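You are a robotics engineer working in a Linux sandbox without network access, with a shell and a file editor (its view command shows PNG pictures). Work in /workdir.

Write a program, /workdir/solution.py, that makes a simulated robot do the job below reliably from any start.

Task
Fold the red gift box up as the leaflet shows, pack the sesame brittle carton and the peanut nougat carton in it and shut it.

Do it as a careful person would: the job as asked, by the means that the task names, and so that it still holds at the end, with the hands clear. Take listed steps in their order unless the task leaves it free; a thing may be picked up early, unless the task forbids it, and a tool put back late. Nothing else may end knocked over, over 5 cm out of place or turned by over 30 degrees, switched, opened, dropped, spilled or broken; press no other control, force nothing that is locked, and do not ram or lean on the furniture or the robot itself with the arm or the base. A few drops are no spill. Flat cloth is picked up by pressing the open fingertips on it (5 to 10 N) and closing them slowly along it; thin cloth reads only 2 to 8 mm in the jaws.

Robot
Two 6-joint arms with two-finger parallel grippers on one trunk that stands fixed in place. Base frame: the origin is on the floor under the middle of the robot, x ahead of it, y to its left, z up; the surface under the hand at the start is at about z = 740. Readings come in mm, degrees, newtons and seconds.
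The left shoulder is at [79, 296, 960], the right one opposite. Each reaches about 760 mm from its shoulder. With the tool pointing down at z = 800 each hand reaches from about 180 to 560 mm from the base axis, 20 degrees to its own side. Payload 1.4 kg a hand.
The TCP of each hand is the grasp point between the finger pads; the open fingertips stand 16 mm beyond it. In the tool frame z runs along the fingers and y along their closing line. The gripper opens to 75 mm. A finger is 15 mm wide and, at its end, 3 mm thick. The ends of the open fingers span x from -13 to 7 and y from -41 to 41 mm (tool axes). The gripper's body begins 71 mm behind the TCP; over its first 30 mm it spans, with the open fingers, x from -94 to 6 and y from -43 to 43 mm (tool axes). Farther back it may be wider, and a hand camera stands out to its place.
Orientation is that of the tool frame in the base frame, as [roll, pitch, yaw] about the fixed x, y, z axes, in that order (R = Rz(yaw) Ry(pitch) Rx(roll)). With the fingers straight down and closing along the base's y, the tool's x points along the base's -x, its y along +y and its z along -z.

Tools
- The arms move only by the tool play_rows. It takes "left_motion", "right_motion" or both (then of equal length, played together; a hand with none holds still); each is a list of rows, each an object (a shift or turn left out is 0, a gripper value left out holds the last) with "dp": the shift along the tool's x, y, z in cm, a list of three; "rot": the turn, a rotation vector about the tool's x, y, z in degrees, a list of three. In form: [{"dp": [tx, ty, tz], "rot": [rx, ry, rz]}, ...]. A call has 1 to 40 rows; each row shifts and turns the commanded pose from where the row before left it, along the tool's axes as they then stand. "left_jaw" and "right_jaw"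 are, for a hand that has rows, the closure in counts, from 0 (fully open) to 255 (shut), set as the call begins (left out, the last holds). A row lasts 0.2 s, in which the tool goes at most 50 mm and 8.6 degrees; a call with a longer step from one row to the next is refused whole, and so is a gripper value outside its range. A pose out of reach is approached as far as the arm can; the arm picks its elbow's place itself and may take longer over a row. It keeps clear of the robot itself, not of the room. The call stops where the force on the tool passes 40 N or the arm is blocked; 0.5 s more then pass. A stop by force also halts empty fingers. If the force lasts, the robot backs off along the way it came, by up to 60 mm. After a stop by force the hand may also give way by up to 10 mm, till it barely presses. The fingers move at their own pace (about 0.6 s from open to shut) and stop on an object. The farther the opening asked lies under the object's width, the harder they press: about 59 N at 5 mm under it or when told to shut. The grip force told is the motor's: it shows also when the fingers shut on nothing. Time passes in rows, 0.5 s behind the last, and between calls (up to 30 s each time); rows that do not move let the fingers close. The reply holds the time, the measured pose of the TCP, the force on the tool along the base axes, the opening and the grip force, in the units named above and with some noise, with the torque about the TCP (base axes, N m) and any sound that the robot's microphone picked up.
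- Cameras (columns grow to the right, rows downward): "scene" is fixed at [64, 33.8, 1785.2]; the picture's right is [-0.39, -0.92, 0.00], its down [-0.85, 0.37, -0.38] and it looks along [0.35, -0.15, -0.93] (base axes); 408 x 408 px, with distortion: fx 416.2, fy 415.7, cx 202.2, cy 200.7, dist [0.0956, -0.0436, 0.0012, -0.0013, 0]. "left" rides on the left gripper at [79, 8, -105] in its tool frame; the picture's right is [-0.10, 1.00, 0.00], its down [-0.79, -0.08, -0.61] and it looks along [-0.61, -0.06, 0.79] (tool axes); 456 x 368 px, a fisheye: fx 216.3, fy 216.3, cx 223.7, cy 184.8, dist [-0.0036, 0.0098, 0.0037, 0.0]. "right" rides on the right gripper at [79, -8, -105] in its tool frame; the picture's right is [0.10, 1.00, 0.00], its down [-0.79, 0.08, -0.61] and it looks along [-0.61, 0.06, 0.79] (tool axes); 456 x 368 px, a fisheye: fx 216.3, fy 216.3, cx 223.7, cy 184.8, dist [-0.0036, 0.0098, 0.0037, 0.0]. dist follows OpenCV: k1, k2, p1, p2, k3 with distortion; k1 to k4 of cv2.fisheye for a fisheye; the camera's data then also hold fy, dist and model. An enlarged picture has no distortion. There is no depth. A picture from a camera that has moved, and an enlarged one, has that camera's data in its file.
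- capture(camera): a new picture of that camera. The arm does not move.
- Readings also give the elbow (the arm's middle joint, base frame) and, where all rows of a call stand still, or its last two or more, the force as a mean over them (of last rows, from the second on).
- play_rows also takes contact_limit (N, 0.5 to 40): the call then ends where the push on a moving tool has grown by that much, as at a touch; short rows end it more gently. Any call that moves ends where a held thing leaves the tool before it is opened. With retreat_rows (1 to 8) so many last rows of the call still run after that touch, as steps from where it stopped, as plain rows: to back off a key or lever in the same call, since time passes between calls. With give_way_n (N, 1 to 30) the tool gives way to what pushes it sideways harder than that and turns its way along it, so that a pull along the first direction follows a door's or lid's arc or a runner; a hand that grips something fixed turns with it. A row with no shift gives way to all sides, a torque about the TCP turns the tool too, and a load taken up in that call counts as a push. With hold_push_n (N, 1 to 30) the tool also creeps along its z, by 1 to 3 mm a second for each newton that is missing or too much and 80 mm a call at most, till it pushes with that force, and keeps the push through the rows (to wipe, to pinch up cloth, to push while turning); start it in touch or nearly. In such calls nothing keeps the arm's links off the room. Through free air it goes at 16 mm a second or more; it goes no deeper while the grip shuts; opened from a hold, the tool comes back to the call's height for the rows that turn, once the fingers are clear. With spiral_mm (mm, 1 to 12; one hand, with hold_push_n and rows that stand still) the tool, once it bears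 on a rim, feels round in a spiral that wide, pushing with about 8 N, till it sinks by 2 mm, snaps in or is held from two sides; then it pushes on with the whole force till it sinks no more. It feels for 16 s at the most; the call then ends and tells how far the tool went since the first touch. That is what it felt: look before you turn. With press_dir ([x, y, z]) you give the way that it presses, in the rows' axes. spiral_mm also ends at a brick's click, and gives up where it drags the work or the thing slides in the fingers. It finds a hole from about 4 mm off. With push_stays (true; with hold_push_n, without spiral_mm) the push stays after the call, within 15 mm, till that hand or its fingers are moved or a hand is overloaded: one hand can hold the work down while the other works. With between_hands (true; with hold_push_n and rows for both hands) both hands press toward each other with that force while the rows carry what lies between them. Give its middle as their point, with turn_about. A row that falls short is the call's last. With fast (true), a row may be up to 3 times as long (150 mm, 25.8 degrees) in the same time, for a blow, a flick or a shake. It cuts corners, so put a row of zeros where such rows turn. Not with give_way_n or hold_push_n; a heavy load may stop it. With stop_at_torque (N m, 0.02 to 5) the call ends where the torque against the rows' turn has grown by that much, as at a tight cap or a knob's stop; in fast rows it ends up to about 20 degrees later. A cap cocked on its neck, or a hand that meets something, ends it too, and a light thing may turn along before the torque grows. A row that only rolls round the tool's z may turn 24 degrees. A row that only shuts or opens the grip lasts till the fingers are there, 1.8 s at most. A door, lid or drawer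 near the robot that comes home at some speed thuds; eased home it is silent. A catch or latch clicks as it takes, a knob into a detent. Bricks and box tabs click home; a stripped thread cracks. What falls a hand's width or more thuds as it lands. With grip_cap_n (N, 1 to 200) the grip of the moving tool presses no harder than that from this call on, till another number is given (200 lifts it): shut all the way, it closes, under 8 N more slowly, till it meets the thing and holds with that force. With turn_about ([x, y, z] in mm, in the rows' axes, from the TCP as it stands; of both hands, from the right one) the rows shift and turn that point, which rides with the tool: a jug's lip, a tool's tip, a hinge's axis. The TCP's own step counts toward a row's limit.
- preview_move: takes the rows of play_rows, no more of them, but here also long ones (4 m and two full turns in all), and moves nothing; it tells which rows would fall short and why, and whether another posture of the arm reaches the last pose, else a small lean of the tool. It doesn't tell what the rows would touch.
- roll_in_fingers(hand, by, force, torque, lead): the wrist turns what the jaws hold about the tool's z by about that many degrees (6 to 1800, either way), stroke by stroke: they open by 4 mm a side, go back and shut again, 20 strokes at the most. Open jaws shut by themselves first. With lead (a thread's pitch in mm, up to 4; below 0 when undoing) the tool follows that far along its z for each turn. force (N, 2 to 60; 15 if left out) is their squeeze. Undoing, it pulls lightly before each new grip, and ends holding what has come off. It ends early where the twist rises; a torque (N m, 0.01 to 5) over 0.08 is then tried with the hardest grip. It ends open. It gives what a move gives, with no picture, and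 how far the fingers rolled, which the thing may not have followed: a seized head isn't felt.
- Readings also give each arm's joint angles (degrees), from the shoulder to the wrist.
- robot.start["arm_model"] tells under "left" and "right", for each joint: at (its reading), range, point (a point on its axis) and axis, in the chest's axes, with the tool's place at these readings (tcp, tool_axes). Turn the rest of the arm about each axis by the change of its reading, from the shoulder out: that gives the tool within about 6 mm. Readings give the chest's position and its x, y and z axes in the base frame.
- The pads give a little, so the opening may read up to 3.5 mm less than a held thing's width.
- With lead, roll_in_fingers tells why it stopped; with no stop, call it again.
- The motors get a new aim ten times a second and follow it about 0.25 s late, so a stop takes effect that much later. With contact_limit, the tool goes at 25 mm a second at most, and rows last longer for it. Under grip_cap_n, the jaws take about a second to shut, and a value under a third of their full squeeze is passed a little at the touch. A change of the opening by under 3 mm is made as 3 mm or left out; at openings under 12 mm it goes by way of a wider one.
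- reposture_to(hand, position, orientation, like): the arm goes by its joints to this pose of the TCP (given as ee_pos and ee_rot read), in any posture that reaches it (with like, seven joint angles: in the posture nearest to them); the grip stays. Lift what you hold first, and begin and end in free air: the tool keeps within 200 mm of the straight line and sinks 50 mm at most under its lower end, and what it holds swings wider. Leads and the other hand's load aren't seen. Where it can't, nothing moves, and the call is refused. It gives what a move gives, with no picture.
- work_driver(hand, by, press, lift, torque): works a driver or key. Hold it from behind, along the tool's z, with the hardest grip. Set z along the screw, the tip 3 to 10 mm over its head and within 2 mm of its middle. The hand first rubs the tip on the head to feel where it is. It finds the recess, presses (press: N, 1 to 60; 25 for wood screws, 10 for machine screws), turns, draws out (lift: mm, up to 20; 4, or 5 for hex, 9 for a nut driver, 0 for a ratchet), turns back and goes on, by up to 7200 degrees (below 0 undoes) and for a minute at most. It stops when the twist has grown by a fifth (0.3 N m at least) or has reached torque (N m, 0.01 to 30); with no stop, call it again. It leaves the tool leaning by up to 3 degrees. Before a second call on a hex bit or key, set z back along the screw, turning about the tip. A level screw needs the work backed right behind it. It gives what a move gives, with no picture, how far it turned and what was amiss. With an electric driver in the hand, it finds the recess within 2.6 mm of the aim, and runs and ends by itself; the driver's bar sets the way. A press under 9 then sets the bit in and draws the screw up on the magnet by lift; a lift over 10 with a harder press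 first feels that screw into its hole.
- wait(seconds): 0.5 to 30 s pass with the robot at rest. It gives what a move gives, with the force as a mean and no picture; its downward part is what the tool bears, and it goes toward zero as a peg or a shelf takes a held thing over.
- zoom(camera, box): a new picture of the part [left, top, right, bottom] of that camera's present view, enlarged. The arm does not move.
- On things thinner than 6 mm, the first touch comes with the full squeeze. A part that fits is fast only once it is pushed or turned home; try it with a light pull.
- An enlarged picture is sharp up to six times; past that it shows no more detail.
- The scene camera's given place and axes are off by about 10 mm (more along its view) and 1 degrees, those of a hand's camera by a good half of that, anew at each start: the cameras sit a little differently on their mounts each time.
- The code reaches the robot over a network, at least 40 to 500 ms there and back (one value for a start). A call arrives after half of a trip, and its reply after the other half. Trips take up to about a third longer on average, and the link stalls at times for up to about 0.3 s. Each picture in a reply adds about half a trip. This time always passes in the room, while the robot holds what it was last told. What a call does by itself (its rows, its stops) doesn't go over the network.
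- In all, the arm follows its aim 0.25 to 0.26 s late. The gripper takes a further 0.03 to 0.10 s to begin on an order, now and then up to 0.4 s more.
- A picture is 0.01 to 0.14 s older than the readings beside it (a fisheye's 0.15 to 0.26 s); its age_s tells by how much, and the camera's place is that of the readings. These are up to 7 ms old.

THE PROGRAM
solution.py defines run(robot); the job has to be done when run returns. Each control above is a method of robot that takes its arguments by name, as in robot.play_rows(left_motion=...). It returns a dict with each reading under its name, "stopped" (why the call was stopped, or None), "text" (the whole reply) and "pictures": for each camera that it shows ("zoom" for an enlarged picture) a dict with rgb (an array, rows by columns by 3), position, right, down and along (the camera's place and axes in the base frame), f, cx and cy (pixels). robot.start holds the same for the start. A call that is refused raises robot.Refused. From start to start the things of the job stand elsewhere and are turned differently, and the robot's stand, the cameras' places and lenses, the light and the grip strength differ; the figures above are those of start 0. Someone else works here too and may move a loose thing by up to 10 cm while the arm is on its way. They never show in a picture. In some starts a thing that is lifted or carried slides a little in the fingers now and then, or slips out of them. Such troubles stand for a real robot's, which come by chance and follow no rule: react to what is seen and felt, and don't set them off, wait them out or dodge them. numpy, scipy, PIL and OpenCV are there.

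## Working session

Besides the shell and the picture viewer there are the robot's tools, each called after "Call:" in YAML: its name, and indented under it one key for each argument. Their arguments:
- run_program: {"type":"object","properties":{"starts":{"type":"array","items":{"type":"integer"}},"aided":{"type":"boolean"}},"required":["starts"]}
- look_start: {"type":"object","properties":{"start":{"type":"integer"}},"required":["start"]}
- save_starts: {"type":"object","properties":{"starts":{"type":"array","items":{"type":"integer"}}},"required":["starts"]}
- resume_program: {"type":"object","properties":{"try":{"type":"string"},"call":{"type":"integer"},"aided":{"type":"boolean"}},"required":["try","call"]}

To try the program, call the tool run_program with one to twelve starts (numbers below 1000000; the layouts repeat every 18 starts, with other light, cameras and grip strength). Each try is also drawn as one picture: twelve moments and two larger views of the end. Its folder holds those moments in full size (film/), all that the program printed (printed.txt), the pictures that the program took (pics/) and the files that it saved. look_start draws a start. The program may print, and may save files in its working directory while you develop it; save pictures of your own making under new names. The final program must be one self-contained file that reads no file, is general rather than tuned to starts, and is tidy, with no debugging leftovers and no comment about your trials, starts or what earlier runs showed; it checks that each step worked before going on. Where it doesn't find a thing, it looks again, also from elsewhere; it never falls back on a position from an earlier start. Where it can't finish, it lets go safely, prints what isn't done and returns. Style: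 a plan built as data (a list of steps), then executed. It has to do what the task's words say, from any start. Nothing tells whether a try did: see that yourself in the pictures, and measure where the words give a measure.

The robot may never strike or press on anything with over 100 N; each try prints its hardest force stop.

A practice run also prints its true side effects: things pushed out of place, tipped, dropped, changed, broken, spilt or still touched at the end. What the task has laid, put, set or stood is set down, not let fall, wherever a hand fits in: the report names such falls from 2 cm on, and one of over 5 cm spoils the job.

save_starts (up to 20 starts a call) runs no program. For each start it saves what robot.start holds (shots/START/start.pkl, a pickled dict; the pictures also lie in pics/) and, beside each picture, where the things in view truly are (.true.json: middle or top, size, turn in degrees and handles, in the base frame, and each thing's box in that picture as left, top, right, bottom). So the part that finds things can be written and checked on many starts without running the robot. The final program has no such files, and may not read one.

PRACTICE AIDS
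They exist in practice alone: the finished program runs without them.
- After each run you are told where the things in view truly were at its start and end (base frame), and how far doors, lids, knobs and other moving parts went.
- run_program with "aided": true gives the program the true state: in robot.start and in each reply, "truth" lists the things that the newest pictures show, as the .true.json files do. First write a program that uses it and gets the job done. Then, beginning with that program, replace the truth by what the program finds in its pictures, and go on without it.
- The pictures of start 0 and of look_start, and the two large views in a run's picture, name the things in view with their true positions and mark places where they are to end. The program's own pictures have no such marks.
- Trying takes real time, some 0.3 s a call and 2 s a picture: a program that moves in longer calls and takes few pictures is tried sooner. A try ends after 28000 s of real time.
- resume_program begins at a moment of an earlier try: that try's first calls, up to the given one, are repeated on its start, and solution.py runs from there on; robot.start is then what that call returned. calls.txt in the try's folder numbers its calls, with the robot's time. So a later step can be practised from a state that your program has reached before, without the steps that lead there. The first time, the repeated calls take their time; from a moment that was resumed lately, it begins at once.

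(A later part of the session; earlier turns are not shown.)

```bash
cd /workdir; cat build.py; cat dev/harness.py; cat dev/clear.py; cat dev/dry2.sh; ls dev; cat lg.sh; cat sub.py
```

```text
import sys,glob,base64,zlib,pickle,argparse
a=argparse.ArgumentParser();a.add_argument('mode');a.add_argument('--ck',default='');a.add_argument('--until',type=int,default=99);a.add_argument('--peek',default='');a.add_argument('--extra');a=a.parse_args()
s=''.join(open(f).read() for f in sorted(glob.glob('/workdir/src/[a-y]_*.py')))
if a.mode=='final': s+=open('/workdir/src/z_run.py').read()
else:
    cks=[]
    for c in filter(None,a.ck.split(',')):
        r,k=c.split(':');k,*u=k.split('-');f=glob.glob('/workdir/runs/%s/ck_%02d.pkl'%(r,int(k)))[0];ck=open(f,'rb').read();d=pickle.loads(ck);print('resume',f.split('/')[-2],'call',d['calls'])
        R=d['rig']['reading'];cks.append((list(map(float,list(R['left_joint angles'])+list(R['right_joint angles']))),int(u[0]) if u else a.until,base64.b64encode(zlib.compress(ck))))
    s+='UNTIL=%d;PEEK=%r\nSTATES=%r\n'%(a.until,[p for p in a.peek.split(',') if p],cks)
    s+=open('/workdir/dev/harness.py').read()
    for e in filter(None,(a.extra or '').split(',')): s+=open('/workdir/dev/%s.py'%e).read()
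compile(s,'solution.py','exec');open('/workdir/solution.py','w').write(s)
import pickle,base64,zlib,time,traceback,sys
np.set_printoptions(precision=1,suppress=True,linewidth=200)
JOINTS=False;TRUTH={};FRESH=set();CALLS=[0];LOOKS=[];LOG=open('log.txt','w');CLOCK=[0];NOTES=[]
def log(*a): LOG.write('%4d %4.0f '%(CALLS[0],CLOCK[0])+' '.join(map(str,a))+'\n');LOG.flush()
_print=print
def print(*a): log('!!',*a);NOTES.append(' '.join(map(str,a))[:110])
def tname(n): return n.replace('red gift box ','').replace(' wall top',' top').replace(' wall','').replace('lid wing','wing').replace(' flap','').replace(' carton','')
def note(r):
    for t in r.get('truth',[]): TRUTH[tname(t['name'])]=t;FRESH.add(tname(t['name']))
def caller():
    f=sys._getframe(2);o=[]
    while f:
        if f.f_code.co_name not in('go','move','<dictcomp>','<listcomp>','call','jaws','shot','carry_out','run','both','look','hlook') and 'self' in f.f_locals and isinstance(f.f_locals['self'],Bench): o.append('%s:%d'%(f.f_code.co_name,f.f_lineno))
        f=f.f_back
    return '<'.join(o[:2])
_call=Rig.call
def call(self,control,**kw):
    r=_call(self,control,**kw);CALLS[0]+=1;CLOCK[0]=r.get('clock',CLOCK[0])
    if control=='play_rows': FRESH.clear()
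    note(r)
    if control=='play_rows':
        extra=[l[:160] for l in r['text'].split('\n') if l and not l.startswith(('left_','right_','clock','chest','left joints','right joints','stops so far'))]
        s=''
        for h in HANDS:
            if h+'_motion' in kw:
                w=self.present(h);R=turn(UP,self.belief.yaw);d=self.felt(h)*[1 if h=='right' else -1,1,1]-self.belief.to_box(w[:3])
                s+=' %s%s d%s F%s o%.1f%s'%(h[0],self.belief.to_box(w[:3]).round().astype(int),d.round().astype(int),(vec(r[h+'_force'])@R).round().astype(int),r[h+'_opening'],' g%.0f'%r[h+'_grip_force'] if r[h+'_grip_force']>1.5 else '')
        log('  mv',caller(),s,r['stopped'] or '',extra or '')
        if PEEK and any(p in caller() for p in PEEK):
            r2=_call(self,'capture',camera='scene');CALLS[0]+=1;note(r2);log('     peek',tangles(),tbox(),*[(h[0],self.joints(h).round(),self.planned[h].round()) for h in HANDS if h+'_motion' in kw and JOINTS])
    return r
Rig.call=call
def short(n): return ''.join(w[0] for w in n.split()) if ' ' in n else n
def tangles(): return ' '.join(short(n)+'=%.0f'%TRUTH[n]['now'] for n in FOLDS if n in FRESH and abs(TRUTH[n]['now'])>0.7 and abs(TRUTH[n]['now']-90)>2.6)
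def tbox():
    t=TRUTH.get('red gift box');return '' if 'red gift box' not in FRESH else '(%d %d %d%s)'%(*t['centre'][:2],t['yaw'],' tilt %d'%t['tilt'] if t['tilt'] else '')
def cmp(b):
    o=[]
    for n in FOLDS:
        a=b.angle(n);t=TRUTH[n]['now'] if n in FRESH else None
        if (t is not None and abs(t-a)>3) or(abs(a)>2 and abs(a-90)>3): o.append(short(n)+'=%.0f'%a+('' if t is None else '/%.0f'%t)+('*' if t is not None and abs(t-a)>5 else ''))
    return ' '.join(o)
_shot=Rig.shot
def shot(self,camera,box=None):
    s=_shot(self,camera,box);s.call=CALLS[0];return s
Rig.shot=shot
def meta(s): return dict(call=s.call,camera=s.camera,mount=s.mount,play=s.play,q=s.q,lead=s.lead)
_match=match_box
def match_box(belief,shots,drift):
    rec=dict(mean=belief.mean.copy(),cov=belief.cov.copy(),drift=drift,shots=[meta(s) for s in shots],truth={n:TRUTH[n] for n in FRESH})
    share=_match(belief,shots,drift);LOOKS.append(rec);rec['after']=belief.mean.copy()
    log('  look',caller(),''.join(s.camera[0] for s in shots),'%.2f'%share,belief.pose,tbox(),cmp(belief));return share
_seek=seek_carton
def seek_carton(shots,name,table):
    r=_seek(shots,name,table);t=TRUTH.get(name) if name in FRESH or len(shots)>2 else None
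    log('  carton',caller(),name[:6],len(shots),r and(r[0],r[1][2]),t and(t['centre'],t['yaw'],t['tilt']));return r
def flat(o): return {k:v for k,v in o.__dict__.items() if k not in('rig','belief','arms','robot','go','table','place')}
def checkpoint(job,k):
    rig=job.rig;d=flat(rig);d['reading']={k:v for k,v in rig.reading.items() if k not in('pictures','truth')}
    pickle.dump(dict(step=k,calls=CALLS[0],rig=d,belief=flat(rig.belief),arms={h:flat(a) for h,a in rig.arms.items()},job=flat(job),table=job.table.__dict__),open('ck_%02d.pkl'%k,'wb'))
def restore(robot):
    global UNTIL
    _,UNTIL,state=min(STATES,key=lambda s:np.abs(vec(robot.start['left_joint angles'],robot.start['right_joint angles'])-s[0]).sum())
    d=pickle.loads(zlib.decompress(base64.b64decode(state)))
    rig=Rig.__new__(Rig);rig.__dict__.update(d['rig']);rig.robot=robot;rig.__dict__.setdefault('clicks',0);rig.arms={}
    for h in HANDS: a=rig.arms[h]=Arm.__new__(Arm);a.__dict__.update(d['arms'][h])
    b=rig.belief=Belief.__new__(Belief);b.__dict__.update(d['belief']);b.arms=rig.arms;b.__dict__.setdefault('free',np.ones(len(FOLDS),bool))
    for h in HANDS: rig.arms[h].error=b.mean[b.ARM[h]]
    job=Job.__new__(Job);job.__dict__.update(d['job']);job.rig,job.belief,job.go=rig,b,rig.go
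    job.table=Table.__new__(Table);job.table.__dict__.update(d['table']);CALLS[0]=d['calls'];note(robot.start)
    return job,d['step']
def run(robot):
    note(robot.start);job,k0=restore(robot) if STATES and robot.start['clock']>1 else(Job(robot),0);plan=make_plan();k=k0;ok=True;t0=time.time()
    try:
        for k in range(k0,min(len(plan),UNTIL)):
            step=plan[k];log('STEP',k,step.name);n=[0]
            def counted(job,act=step.action):
                n[0]+=1
                if n[0]>1: NOTES.append('again %d'%k);log('!! again',step.name)
                return act(job)
            ok=carry_out(job,step._replace(action=counted))
            if not ok: job.withdraw();break
            checkpoint(job,k+1)
            if k==0: log('table',job.table.front,job.table.back);cv2.imwrite('map.png',np.dstack([job.table.free*255]*2+[job.table.top*255])[::-1,::-1])
            if step.name in globals().get('AFTER',{}): AFTER[step.name](job)
    except Exception: ok=False;log(traceback.format_exc());NOTES.append(traceback.format_exc()[-300:])
    pickle.dump((LOOKS,{h:a.__dict__ for h,a in job.rig.arms.items()}),open('looks.pkl','wb'))
    log('END',ok,k);_print('OK' if ok else 'FAILED','step',k,'t=%.0f real=%.0f'%(CLOCK[0],time.time()-t0),' | '.join(NOTES)[:700])
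from scipy.spatial import cKDTree
def _seg(a,b,gap=7):
    a,b=vec(a),vec(b);return np.linspace(a,b,max(2,int(np.linalg.norm(b-a)/gap)+1))
_PROF=[(6.5,-62),(6.5,16),(-4,16),(-14,2),(-30,-18),(-48,-34),(-65,-43),(-90,-50),(-94,-62)]
_FP=np.vstack([_seg(a,b,5) for a,b in zip(_PROF[:-1],_PROF[1:])]+[_seg((-20,-10),(-20,-60)),_seg((-50,-40),(-50,-60))])
_FT=np.interp(-_FP[:,1],[-16,0,15,35,55,70],[3,5.5,8,15,23,24])
_PLATE=np.vstack([_seg((x,-43,z),(x,43,z),10) for x in(-94,-60,-25,7) for z in(-62,-95)]+[_seg((-94,y,z),(7,y,z),10) for y in(-43,43) for z in(-62,-95)])
def cloud(arm,q,opening,hand):
    p,R,P,Z=arm.true_chain(q);parts={}
    f=np.vstack([np.c_[_FP[:,0],s*(opening/2+t),_FP[:,1]] for s in(-1,1) for t in(0*_FT,_FT)])
    parts['tip']=(f[f[:,2]>-10]@R.T+p,0);parts['finger']=(f[f[:,2]<=-10]@R.T+p,0);parts['plate']=(_PLATE@R.T+p,0)
    parts['body']=(_seg((-44,0,-110),(-44,0,-190),12)@R.T+p,29);parts['stalk']=(_seg((-10,0,-123),(70,0,-121),8)@R.T+p,5)
    parts['cam']=(vec(85,8 if hand=='left' else -8,-121)[None]@R.T+p,20)
    c=p+R@vec(-44,0,-166);d=unit(P[4]-c);up=unit(P[3]-c+d*25)
    parts['j5']=(np.array([c+d*50+up*5,c+d*64+up*5]),38);parts['j4']=(P[3][None],42);parts['fore']=(_seg(P[3]+unit(P[2]-P[3])*40,P[2],20),42)
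    return parts
def hand_gap(A,B):
    best=(1e9,)
    for n,(P,r) in A.items():
        for m,(Q,s) in B.items():
            d=np.sqrt(((P[:,None]-Q[None])**2).sum(-1).min())-r-s
            if d<best[0]: best=(d,n,m)
    return best
def box_gaps(parts,b,shape=None,lim=12):
    shape=shape or b.shape;out={}
    for n,(P,r) in parts.items():
        X=b.to_box(P)
        if n!='tip' and X[:,2].min()-r<lim: out[n,'table']=X[:,2].min()-r
        for name,O,R,t in zip(NAMES,OUTLINES,shape.rot,shape.shift):
            if abs(R[2,2]-1)<1e-3 and abs(t[2])<1: continue
            x=(X-t)@R;E=np.roll(O,-1,0)-O;N=unit(np.c_[E[:,1],-E[:,0]])
            side=np.maximum(0,(x[:,:2]@N.T-(O*N).sum(1)).max(1));d=np.hypot(side,x[:,2]-.8).min()-r-.8
            if d<lim: out[n,name]=d
    return out

def body_gap(C):
    o=[]
    for k,e in dict(tip=-13,finger=-12,plate=-18,body=-21,stalk=-6,cam=-18,j5=-20).items():
        P,r=C[k];d=np.c_[P[:,0]-168.85,np.maximum(778-P[:,2],P[:,2]-870)]
        o.append(((np.linalg.norm(np.maximum(d,0),axis=1)+np.minimum(d.max(1),0)).min()-r-e,k))
    return min(o)
python3 dev/dry.py $1 "${@:2}" | sed -E 's/(; )?[lr] (tip|finger)\/[a-z ]+=-?[0-9]+@[a-z_]+:[0-9]+//g' | grep -v '| $'
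armfit.py
armfit2.py
armfit3.py
armfit4.py
b1.py
bound.pkl
chk.py
clear.py
col.py
dev.py
dry.py
dry2.sh
e1.py
e2.py
e3.py
e4.py
e5.py
e6.py
e7.py
e8.py
e9.py
f1.py
f2.py
f3.py
f4.py
f5.py
f6.py
fitbody.py
fitbody2.py
fitbody3.py
g1.py
g2.py
g3.py
g4.py
g5.py
g6.py
g7.py
g8.py
h1.py
h2.py
h3.py
h4.py
h5.py
harness.py
i1.py
i2.py
i3.py
i4.py
i5.py
i6.py
j1.py
j2.py
j3.py
j4.py
jo.py
k1.py
k2.py
k3.py
k4.py
kin.py
lib0.py
lib1.py
m1.py
ot.py
pl.py
plan.py
prev.py
probe.py
runs.sh
s1.py
s2.py
s3.py
s4.py
t_find.py
t_find2.py
topv.py
vis.py
vt.py
#!/bin/bash
# lg.sh RUN from-step [to-step]
f=runs/$1/log.txt
awk -v a=$2 -v b=${3:-$2} '$3=="STEP"{s=$4} s>=a&&s<=b' $f | sed -E 's/^ *([0-9]+) +[0-9]+ +/\1 /; s/<[a-z_]+:[0-9]+//; s/mv //; s/\[ +/[/g; s/  +/ /g; s/np.float64//g; s/array//g; s/\(the readings are from.*//; s/; the commanded pose.*//' | cut -c1-${W:-170}
def sub(f,a,b,n=1):
    p='/workdir/'+(f if '/' in f else 'src/'+f);s=open(p).read();assert s.count(a)>=1,(f,a);assert n!=1 or s.count(a)==1,('many',f,a);open(p,'w').write(s.replace(a,b))
def between(f,a,b,new):
    p='/workdir/'+(f if '/' in f else 'src/'+f);s=open(p).read();i=s.index(a);j=s.index(b,i) if b else len(s);open(p,'w').write(s[:i]+new+s[j:])
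```

```bash
cd /workdir; cat dev/dry.py; cat dev/b1.py; cat dev/m1.py; cat dev/k4.py; cat mont.py; ls runs | tail -30; nproc; free -g | head -2
```

```text
exec(open('/workdir/dev/ot.py').read());exec(open('/workdir/dev/clear.py').read())
class Fake:
    start=pickle.load(open('/workdir/shots/14/start.pkl','rb'))
    class Refused(Exception): pass
LOG=[];OP={h:75 for h in HANDS};TH=[1.5]
def call(self,control,**k):
    for h in HANDS:
        if h+'_jaw' in k: OP[h]=max(TH[0],75*(1-k[h+'_jaw']/255))
        self.reading[h+'_opening']=OP[h];self.reading[h+'_grip_force']=50
    self.clicks+=k.get('grip_cap_n')==7;self.reading['text']='click';self.reading['stopped']=None;return self.reading
Rig.call=call
_j=Rig.joints
Rig.joints=lambda s,h:s.planned[h] if h in s.planned else _j(s,h)
_row=Rig.step;CMD={h:{} for h in HANDS};ROWS={h:[] for h in HANDS}
def row(s,h,w,ro):
    r=_row(s,h,w,ro);ROWS[h].append(s.planned[h].copy());a=s.arms[h];q=s.planned[h];p,R,P,Z=a.chain(q);CMD[h][tuple(q)]=np.clip(q+np.cross(Z,p+R@w[9:]-P)@w[6:9]/STIFFNESS,*a.limits.T)
    if np.linalg.norm(r[0])>50 or np.linalg.norm(r[1])>8.6: print('   LONG ROW',h,np.round(w[:6]),np.linalg.norm(r[0]),np.linalg.norm(r[1]))
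    return r
Rig.step=row
_move=Rig.move
def move(s,paths,**k):
    for h in HANDS: ROWS[h]=[]
    _move(s,paths,**k);n=max(map(len,ROWS.values()));f=sys._getframe(1)
    while f.f_code.co_name in('go','both','carry','jaws','<dictcomp>','attempt'): f=f.f_back
    for i in range(n): LOG.append(('%s:%d'%(f.f_code.co_name,f.f_lineno),{h:(ROWS[h][i] if ROWS[h] else s.planned[h],OP[h]) for h in HANDS},list(paths)))
Rig.move=move
def look(s,hands=HANDS,drift=2,expect=None,spread=1):
    for f,a in(expect or {}).items(): s.belief.assume(f,a,1)
    s.moved=0;return [None]
Job.look=look;Rig.shot=lambda *a:None;Rig.learn_fingers=lambda *a:None;Belief.put_in_room=lambda *a:None
def dry(x,y,yaw,only=None,lim=6):
    job=Job(Fake);b=job.belief;g=job.rig;print('=== box',x,y,yaw)
    for h in HANDS: g.arms[h].error[:]=0
    b.mean[b.BOX]=x-40*(yaw==0),y,yaw or -94;job.watch();C={CARTONS[0]:vec(x+150,y+175,0),CARTONS[1]:vec(x+120,y+240,0)}
    job.cartons={n:(p,CARTON) for n,p in C.items()};globals()['seek_carton']=lambda s,n,t:(C[n],CARTON)
    def fc(n,shots=()): job.cartons[n]=(vec(x,y,0),CARTON)
    job.find_carton=fc
    PLAN=make_plan()
    for st in PLAN[1:]:
        if only and not any(o in n.name for o in only for n in PLAN[PLAN.index(st):]): break
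        LOG.clear();S0=b.shape;TH[0]=38 if 'pack' in st.name else 59 if 'lift the f' in st.name else 51 if 'lift a w' in st.name else 1.5
        try:
            if yaw==0:
                goal=vec(min(st.place.x,x+26*(st.place.yaw<-100)) if b.angle('back')<9 else st.place.x,y,st.place.yaw);goal[0]=max(goal[0],x-100+st.place.inset) if x>390 else goal[0]
                if np.abs(goal-b.pose).max()>1: job.drag(goal);b.mean[b.BOX]=goal;job.watch()
            (b.assume('back',78,1) if 'roll the l' in st.name else 0);ex=st.action(job);job.watch();job.look(expect=ex)
        except Setback as e: print(st.name,'SETBACK',e);job.watch();continue
        if only and not any(o in st.name for o in only): continue
        S1=b.shape;W={}
        def put(k,v,tag):
            if v<W.get(k,(lim,))[0]: W[k]=(v,tag)
        for tag,Q,moving in LOG[::2]:
            Cl={h:cloud(g.arms[h],*Q[h],h) for h in HANDS};Cm={h:cloud(g.arms[h],CMD[h].get(tuple(Q[h][0]),Q[h][0]),Q[h][1],h) for h in HANDS}
            d=min(hand_gap(Cl['left'],Cl['right']),hand_gap(Cm['left'],Cm['right']));put('hands',d[0]-12,tag+'(%s-%s)'%d[1:])
            for h in moving: d=body_gap(Cm[h]);put(h[0]+' BODY',d[0]-20,tag+'(%s)'%d[1])
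            for h in moving:
                q=Q[h][0];L=g.arms[h].limits;r=np.minimum(q-L[:,0],L[:,1]-q);put(h[0]+' J%d'%(1+r.argmin()),r.min(),tag);put(h[0]+' ELBOW-35',q[2]-35,tag);put(h[0]+' 70-LAG',70-np.linalg.norm(g.arms[h].chain(q)[0]-g.arms[h].chain(CMD[h].get(tuple(q),q))[0]),tag)
                A,B=box_gaps(Cl[h],b,S0,lim),box_gaps(Cl[h],b,S1,lim)
                for k in A:
                    if k in B: put(h[0]+' %s/%s'%k,max(A[k],B[k]),tag)
        print(st.name,len(LOG),'|','; '.join('%s=%.0f@%s'%(k,*v) for k,v in W.items()),flush=True)
if __name__=='__main__':
    for a in sys.argv[1].split('/'): dry(*map(float,a.split(',')),only=sys.argv[2:])
exec(open('/workdir/dev/ot.py').read());exec(open('/workdir/dev/clear.py').read())
def rigfrom(run,k):
    d=pickle.load(open('/workdir/runs/%s/ck_%02d.pkl'%(run,k),'rb'))
    rig=Rig.__new__(Rig);rig.__dict__.update(d['rig']);rig.arms={}
    for h in HANDS: a=rig.arms[h]=Arm.__new__(Arm);a.__dict__.update(d['arms'][h])
    b=rig.belief=Belief.__new__(Belief);b.__dict__.update(d['belief']);b.arms=rig.arms
    for h in HANDS: rig.arms[h].error=b.mean[b.ARM[h]]
    job=Job.__new__(Job);job.__dict__.update(d['job']);job.rig,job.belief,job.go=rig,b,rig.go
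    job.table=Table.__new__(Table);job.table.__dict__.update(d['table']);return job
if __name__=='__main__':
  for run,pose in(('072_start10',vec(248,166.4,59.3)),('072_start1',vec(200,253,9.5))):
    j=rigfrom(run,4);a=j.rig.arms['left'];print(a.error,j.cartons)
    for z in(50,42,37,9):
        w=j.grasp('left',pose,z,14);q,ok=j.rig.posture('left',w);p,R,_,_=a.chain(q)
        print(z,w[3],p.round(),(p+HAND_CORNERS@R.T).round().tolist(),body_gap(cloud(a,q,62,'left')),a.clears_body(q))
  OUT,A=pickle.load(open('/workdir/runs/058_start3/probe.pkl','rb'));D=pickle.load(open('/workdir/dev/bound.pkl','rb'))
  a=Arm.__new__(Arm);a.__dict__.update(A['right']);B=D['body',"the arm would meet the robot's body"]
  print(len(B),np.mean([a.clears_body(q['right']) for q in B]),{k:len(v) for k,v in D.items()})
  for q in B:
    if a.clears_body(q['right']):
        p,R,_,_=a.chain(q['right']);print(p.round(),(p+HAND_CORNERS@R.T).round().tolist(),body_gap(cloud(a,q['right'],75,'right')))
  print(OUT[0][2]);print(OUT[-1][2]);print([t for _,_,t in OUT if 'short' not in t][:2])
def run(robot):
    job,k=restore(robot);rig=job.rig;job.place=ABOUT_NEAR
    if k==19: return lid_trial(job)
    def J(c,cap,rest=5):
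        r=_call(rig,'play_rows',right_motion=[{}]*rest,right_jaw=c,grip_cap_n=cap);return '%d/%d:%.1f,%.0f'%(c,cap,r['right_opening'],r['right_grip_force'])
    try:
        job.pinch_front_wall('right')
        for seq in [[(255,5),(255,5),(252,5),(255,5),(255,200),(252,200),(255,200),(255,6),(255,6)]]*4+[[(c,200) for c in(245,248,250,251,252,253,254,255)]]*2+[[(c,200),(c,200)] for c in(250,251,252,253,254,252,253)]+[[(255,200),(255,6),(255,6)]]*5+[[(235,200),(255,5),(255,5)]]*4+[[(c,6),(c,6)] for c in (252,252,253,253,250,250)]:
            J(173,200,4);log(' '.join(J(*s) for s in seq))
    except Exception: log(traceback.format_exc())
def lid_trial(job):
    try:
        e=job.shut_lid();job.watch();job.look(drift=4,expect=e)
    except Exception: log(traceback.format_exc())
def run(robot):
    job,_=restore(robot);rig=job.rig;job.place=ABOUT_NEAR;self=job;hand='left'
    def see(tag): rig.call('capture',camera='scene');rig.call('capture',camera='right');log('SEE',tag,tangles(),tbox(),rig.joints(hand).round(),rig.planned[hand].round())
    try:
        job.pinch_front_wall('right');job.look(['left'],drift=4,expect={'front':90});see('a')
        back, ear = self.angle('back'), self.angle(hand + ' back ear')
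        taken, pulled = ear_pinch(back, ear), ear_pinch(92, ear, (0, -0.3, -1.5))
        self.go({hand: [shifted(taken, 0, -25, 50)]}, jaws={hand: 26});see('over')
        self.go({hand: [taken]}, jaws={hand: 26});see('taken')
        self.pinch({hand: taken}, cap=20);see('pinched')
        self.go({hand: [ear_pinch((back + 92) / 2, ear), pulled]}, speed=30, rest=1, may_slide=True);see('pulled')
        self.rig.jaws({hand: 26});see('open')
        self.go({hand: [shifted(backed_off(pulled, 0), 0, -25, 50)]});see('up')
        self.watch([hand]);see('watch')
    except Exception: log(traceback.format_exc());NOTES.append(traceback.format_exc()[-300:])
import cv2,numpy as np,sys
def mont(fs,out,cols=3,scale=1.0,label=True):
    ims=[cv2.imread(f) if isinstance(f,str) else f for f in fs]
    ims=[cv2.resize(i,None,fx=scale,fy=scale,interpolation=cv2.INTER_AREA if scale<1 else cv2.INTER_CUBIC) for i in ims]
    h=max(i.shape[0] for i in ims);w=max(i.shape[1] for i in ims)
    rows=(len(ims)+cols-1)//cols
    M=np.zeros((rows*h,cols*w,3),'u1')
    for k,i in enumerate(ims):
        i=i.copy()
        if label and isinstance(fs[k],str): cv2.putText(i,fs[k].split('/')[-1][:-4],(3,14),0,0.45,(0,255,255),1)
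        M[k//cols*h:k//cols*h+i.shape[0],k%cols*w:k%cols*w+i.shape[1]]=i
    cv2.imwrite(out,M)
if __name__=='__main__':
    mont(sys.argv[3:],'pics/m0.png',int(sys.argv[1]),float(sys.argv[2]))
058_start3
059_start1
059_start14
060_start1
060_start14
061_start1
062_start1
063_start1
064_start0
064_start1
064_start14
065_start0
066_start14
067_start14
068_start14
069_start0
069_start1
069_start14
070_start0
071_start0
072_start1
072_start10
072_start13
072_start2
072_start3
072_start5
072_start7
072_start8
073_start13
074_start5
2
               total        used        free      shared  buff/cache   available
Mem:               3           0           3           0           0           3
```

```bash
cd /workdir; W=170 ./lg.sh 072_start3 2 3; W=170 ./lg.sh 072_start3 17 19
```

```text
113 STEP 2 lift the front wall
114 prise:1522 l[-220 -148 190] d[0 -3 -4] F[2 -2 0] o75.0 
115 prise:1523 r[-29 -82 51] d[1 -1 0] F[5 0 1] o71.0 
116 look check_unmoved:1211 r 1.00 [334.1 -9.8 235. ] (340 -6 -125) 
117 prise:1526 r[-29 -82 9] d[1 0 1] F[0 -1 2] o71.0 
118 prise:1528 r[-30 -82 2] d[3 -1 -3] F[0 1 19] o70.9 
119 prise:1529 r[-30 -82 2] d[3 -2 -3] F[-1 -1 19] o62.4 g7 
120 prise:1536 r[-26 -83 9] d[0 -1 -3] F[-2 -1 12] o59.4 g7 
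121 prise:1536 r[-26 -79 15] d[0 3 -7] F[1 -2 15] o40.0 
122 prise:1537 r[-26 -86 19] d[0 -5 -1] F[-1 -1 8] o74.2 
123 prise:1538 r[-26 -90 91] d[1 0 1] F[-4 0 -2] o74.6 
124 watch:1185 l[-123 -95 150] d[-1 0 -1] F[-1 2 0] o75.0 r[154 22 150] d[-1 0 3] F[-3 1 0] o74.6 
126 look lr 0.99 [330.9 -8. 235.1] (338 -5 -125) front=5/6
126 !! again lift the front wall
127 prise:1522 l[-220 -147 190] d[-1 -1 -3] F[-1 1 1] o75.0 
128 prise:1523 r[-29 -82 51] d[1 0 1] F[3 1 1] o71.5 
129 look check_unmoved:1211 r 1.00 [331.6 -9. 235.1] (338 -5 -125) front=5/6
130 prise:1526 r[-29 -82 9] d[2 0 2] F[1 -1 3] o71.5 
131 prise:1528 r[-31 -82 2] d[3 0 -2] F[0 1 18] o71.5 
132 prise:1529 r[-31 -82 2] d[2 -5 -2] F[-1 -2 18] o53.0 g12 
133 prise:1536 r[-29 -87 7] d[0 -1 -2] F[-3 -2 16] o53.0 g12 
134 prise:1536 r[-29 -85 13] d[0 1 -3] F[1 -1 17] o53.0 g11 
135 prise:1536 r[-29 -82 18] d[0 2 -3] F[2 -2 17] o53.0 g12 
136 prise:1536 r[-29 -78 23] d[0 3 -3] F[2 -2 18] o53.0 g11 
137 prise:1537 r[-29 -86 30] d[-1 3 -1] F[-2 2 8] o74.6 
138 prise:1538 r[-29 -98 91] d[3 0 -2] F[5 1 0] o75.0 
139 watch:1185 l[-123 -95 150] d[-1 -1 0] F[-2 2 0] o75.0 r[154 22 150] d[1 0 2] F[-2 0 0] o75.0 
141 look lr 1.00 [327.9 -6.2 235.3] (335 -3 -124) front=21/21
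141 !! again lift the front wall
142 prise:1522 l[-220 -147 190] d[0 -2 -3] F[2 -2 -2] o75.0 
143 prise:1523 r[-29 -82 51] d[0 0 0] F[3 0 0] o71.0 
144 look check_unmoved:1211 r 0.99 [329.8 -6.5 235.2] (335 -3 -124) front=21/21
145 prise:1526 r[-29 -82 9] d[-1 -1 2] F[-3 -1 1] o71.0 
146 prise:1528 r[-28 -81 2] d[2 -2 -3] F[-1 0 19] o71.0 
147 prise:1529 r[-28 -81 2] d[1 -5 -2] F[0 -3 18] o52.3 g9 
148 prise:1536 r[-27 -85 7] d[0 0 -3] F[-4 -1 15] o52.2 g7 
149 prise:1536 r[-27 -84 12] d[0 0 -2] F[-1 0 18] o50.1 g12 
150 prise:1536 r[-27 -81 16] d[0 1 -3] F[3 -2 17] o49.9 g11 
151 prise:1537 r[-27 -92 22] d[0 0 -1] F[-2 1 7] o74.6 
152 prise:1538 r[-27 -97 91] d[1 0 -1] F[4 1 -1] o75.0 
153 watch:1185 l[-123 -95 150] d[1 0 0] F[-2 1 1] o75.0 r[154 21 150] d[0 -1 1] F[-1 0 0] o75.0 
155 look lr 0.99 [324.3 -3.9 235.4] (332 -1 -124) front=23/23
155 STEP 3 lift a wing
156 lift_wing:1545 r[170 100 100] d[2 -1 -3] F[0 1 0] o75.0 
157 prise:1522 l[-221 -146 190] d[2 -3 -4] F[2 -1 -1] o75.0 
158 prise:1523 r[94 178 53] d[1 -1 0] F[4 -1 0] o63.0 
159 look check_unmoved:1211 r 0.99 [325.3 -4.5 235.4] (332 -1 -124) front=23
160 prise:1526 r[94 178 11] d[1 -2 -1] F[2 0 2] o63.0 
161 prise:1528 r[93 180 4] d[3 -3 -1] F[0 -2 16] o63.0 
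162 prise:1529 r[93 180 4] d[3 -4 -2] F[3 -4 20] o54.6 g6 
163 prise:1536 r[96 176 10] d[-5 0 -3] F[-1 0 11] o35.0 
164 prise:1537 r[106 176 12] d[3 0 0] F[-2 -1 7] o74.9 
165 prise:1538 r[107 176 93] d[0 0 1] F[-3 2 -2] o75.0 
166 lift_wing:1547 r[170 100 100] d[0 0 3] F[-2 1 0] o75.0 
167 watch:1185 l[-123 -95 150] d[0 0 2] F[-2 2 1] o75.0 r[154 21 150] d[0 -1 2] F[-2 1 1] o75.0 
169 look lr 1.00 [323.6 -8.4 234.7] (331 -5 -125) front=23/23
169 !! again lift a wing
170 lift_wing:1545 r[170 100 100] d[1 -1 -2] F[-1 0 1] o75.0 
171 prise:1522 l[-219 -149 190] d[1 -3 -4] F[3 -1 0] o75.0 
172 prise:1523 r[94 178 53] d[2 -2 -1] F[2 0 0] o63.0 
173 look check_unmoved:1211 r 0.98 [324.4 -9.1 234.7] (331 -5 -125) front=23
174 prise:1526 r[94 178 11] d[2 0 -1] F[2 -1 3] o63.0 
175 prise:1528 r[93 178 4] d[5 -1 -2] F[1 0 15] o62.9 
176 prise:1529 r[93 178 4] d[4 -2 -2] F[0 0 16] o51.8 g4 
177 prise:1536 r[95 176 9] d[1 -1 -2] F[1 -1 14] o48.5 g7 
178 prise:1536 r[91 176 15] d[1 -1 -2] F[2 -1 13] o48.2 g5 
179 prise:1536 r[88 176 19] d[1 -1 -3] F[4 1 13] o45.4 g10 
180 prise:1537 r[99 176 27] d[1 0 -1] F[-3 0 5] o74.2 
181 prise:1538 r[108 176 93] d[1 1 1] F[-4 0 0] o74.6 
182 lift_wing:1547 r[170 100 100] d[-1 0 2] F[-2 2 0] o74.6 
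183 watch:1185 l[-122 -96 150] d[1 0 1] F[-1 2 0] o75.0 r[154 23 150] d[1 0 3] F[-2 1 0] o74.6 
185 look lr 0.99 [323.7 -10.4 234.8] (331 -7 -125) front=23/23 rw=11/11
544 STEP 17 fold the tuck
545 fold_tuck:1744 r[42 83 188] d[3 -2 -1] F[1 4 0] o29.4 
546 pinch:1448 r[42 83 188] d[4 -2 -1] F[0 2 0] o1.0 g57 
547 fold_tuck:1746 r[42 99 146] d[1 -1 4] F[0 -1 5] o1.0 g57 
549 fold_tuck:1750 r[42 39 178] d[4 -1 1] F[0 1 0] o1.0 g57 
550 fold_tuck:1751 r[42 39 178] d[4 -1 1] F[-1 2 -1] o30.1 
551 fold_tuck:1752 r[152 9 178] d[4 1 3] F[-1 2 0] o30.1 
552 watch:1185 l[-150 -40 150] d[0 0 1] F[0 1 1] o75.0 r[150 -40 150] d[2 -3 0] F[1 -2 -1] o75.0 
554 look lr 0.92 [349.7 0.8 273.2] (358 4 -86) lid=-11/-14 tuck=61/62 lw=56/55 rw=52/50
554 STEP 18 lead the wings into the box
555 enter_wings:1761 l[-84 63 129] d[-1 1 0] F[1 3 0] o49.9 r[84 63 129] d[3 -1 3] F[0 3 0] o49.9 
556 enter_wings:1764 l[-54 -3 79] d[0 -2 2] F[-1 2 2] o49.9 r[54 -3 79] d[1 -2 3] F[0 2 1] o50.1 
557 enter_wings:1765 l[-66 -3 79] d[3 2 3] F[2 2 0] o49.9 r[66 -3 79] d[0 0 3] F[-2 1 0] o50.1 
558 enter_wings:1766 l[-154 10 100] d[1 0 1] F[1 3 0] o49.9 r[154 10 100] d[2 0 3] F[-1 3 -1] o49.9 
559 watch:1185 l[-150 -40 150] d[1 -1 0] F[0 2 -1] o75.0 r[150 -40 150] d[2 1 2] F[0 1 0] o75.0 
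561 look lr 0.92 [347.2 1.1 273.1] (355 4 -87) lid=40/37 tuck=62/62 lw=92/87 rw=92/87
561 STEP 19 shut the lid
562 shut_lid:1775 l[-260 -50 190] d[0 -2 -2] F[0 -2 -1] o75.0 
563 peek lid=37 tuck=62 lw=87 rw=87 (355 4 -87)
564 shut_lid:1777 r[21 5 154] d[1 -1 0] F[4 -5 -1] o56.0 
565 peek lid=37 tuck=62 lw=87 rw=87 (355 4 -87)
566 shut_lid:1778 r[21 -32 107] d[2 0 3] F[-3 3 0] o56.0 
567 peek lid=48 tuck=68 (355 4 -87)
568 grip:1772 r[21 -29 102] d[3 -1 3] F[-1 2 1] o49.9 
569 peek lid=51 tuck=80 (355 4 -87)
570 grip:1772 r[21 -26 99] d[3 -3 1] F[0 0 0] o44.2 
571 peek lid=54 (355 4 -87)
572 grip:1772 r[21 -23 98] d[4 -4 1] F[-1 2 0] o39.4 
573 peek lid=55 tuck=97 (355 4 -87)
574 grip:1772 r[21 -21 97] d[5 -7 -1] F[-1 0 2] o35.5 
575 peek lid=57 tuck=100 (357 4 -86)
576 grip:1772 r[21 -18 97] d[5 -6 -2] F[0 2 1] o30.6 
577 peek lid=60 tuck=102 (362 5 -84)
578 grip:1772 r[21 -23 86] d[6 -4 -1] F[1 -2 4] o30.7 
579 peek lid=65 tuck=105 (363 5 -84)
580 grip:1772 r[21 -27 76] d[5 -1 1] F[0 0 3] o33.9 
581 peek lid=70 tuck=103 (363 5 -84)
582 shut_lid:1784 r[21 -27 76] d[5 -2 -2] F[0 1 1] o41.9 
583 peek lid=70 tuck=103 (363 5 -84)
584 shut_lid:1785 r[11 -34 87] d[7 -2 -1] F[3 -3 0] o41.9 
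585 peek lid=70 tuck=103 (363 5 -84)
586 shut_lid:1786 r[11 -39 61] d[6 -2 -2] F[1 1 3] o41.9 
587 peek (363 5 -84)
588 shut_lid:1787 r[11 -39 111] d[3 -1 1] F[-3 4 -1] o41.9 
589 peek (363 5 -84)
590 watch:1185 l[-150 -40 150] d[1 0 3] F[0 1 1] o75.0 r[150 -40 150] d[3 0 4] F[-1 2 0] o74.9 
592 look lr 0.95 [354.8 1.7 275.3] (363 5 -84) lw=92/89 rw=92/89
592 END True 19
```

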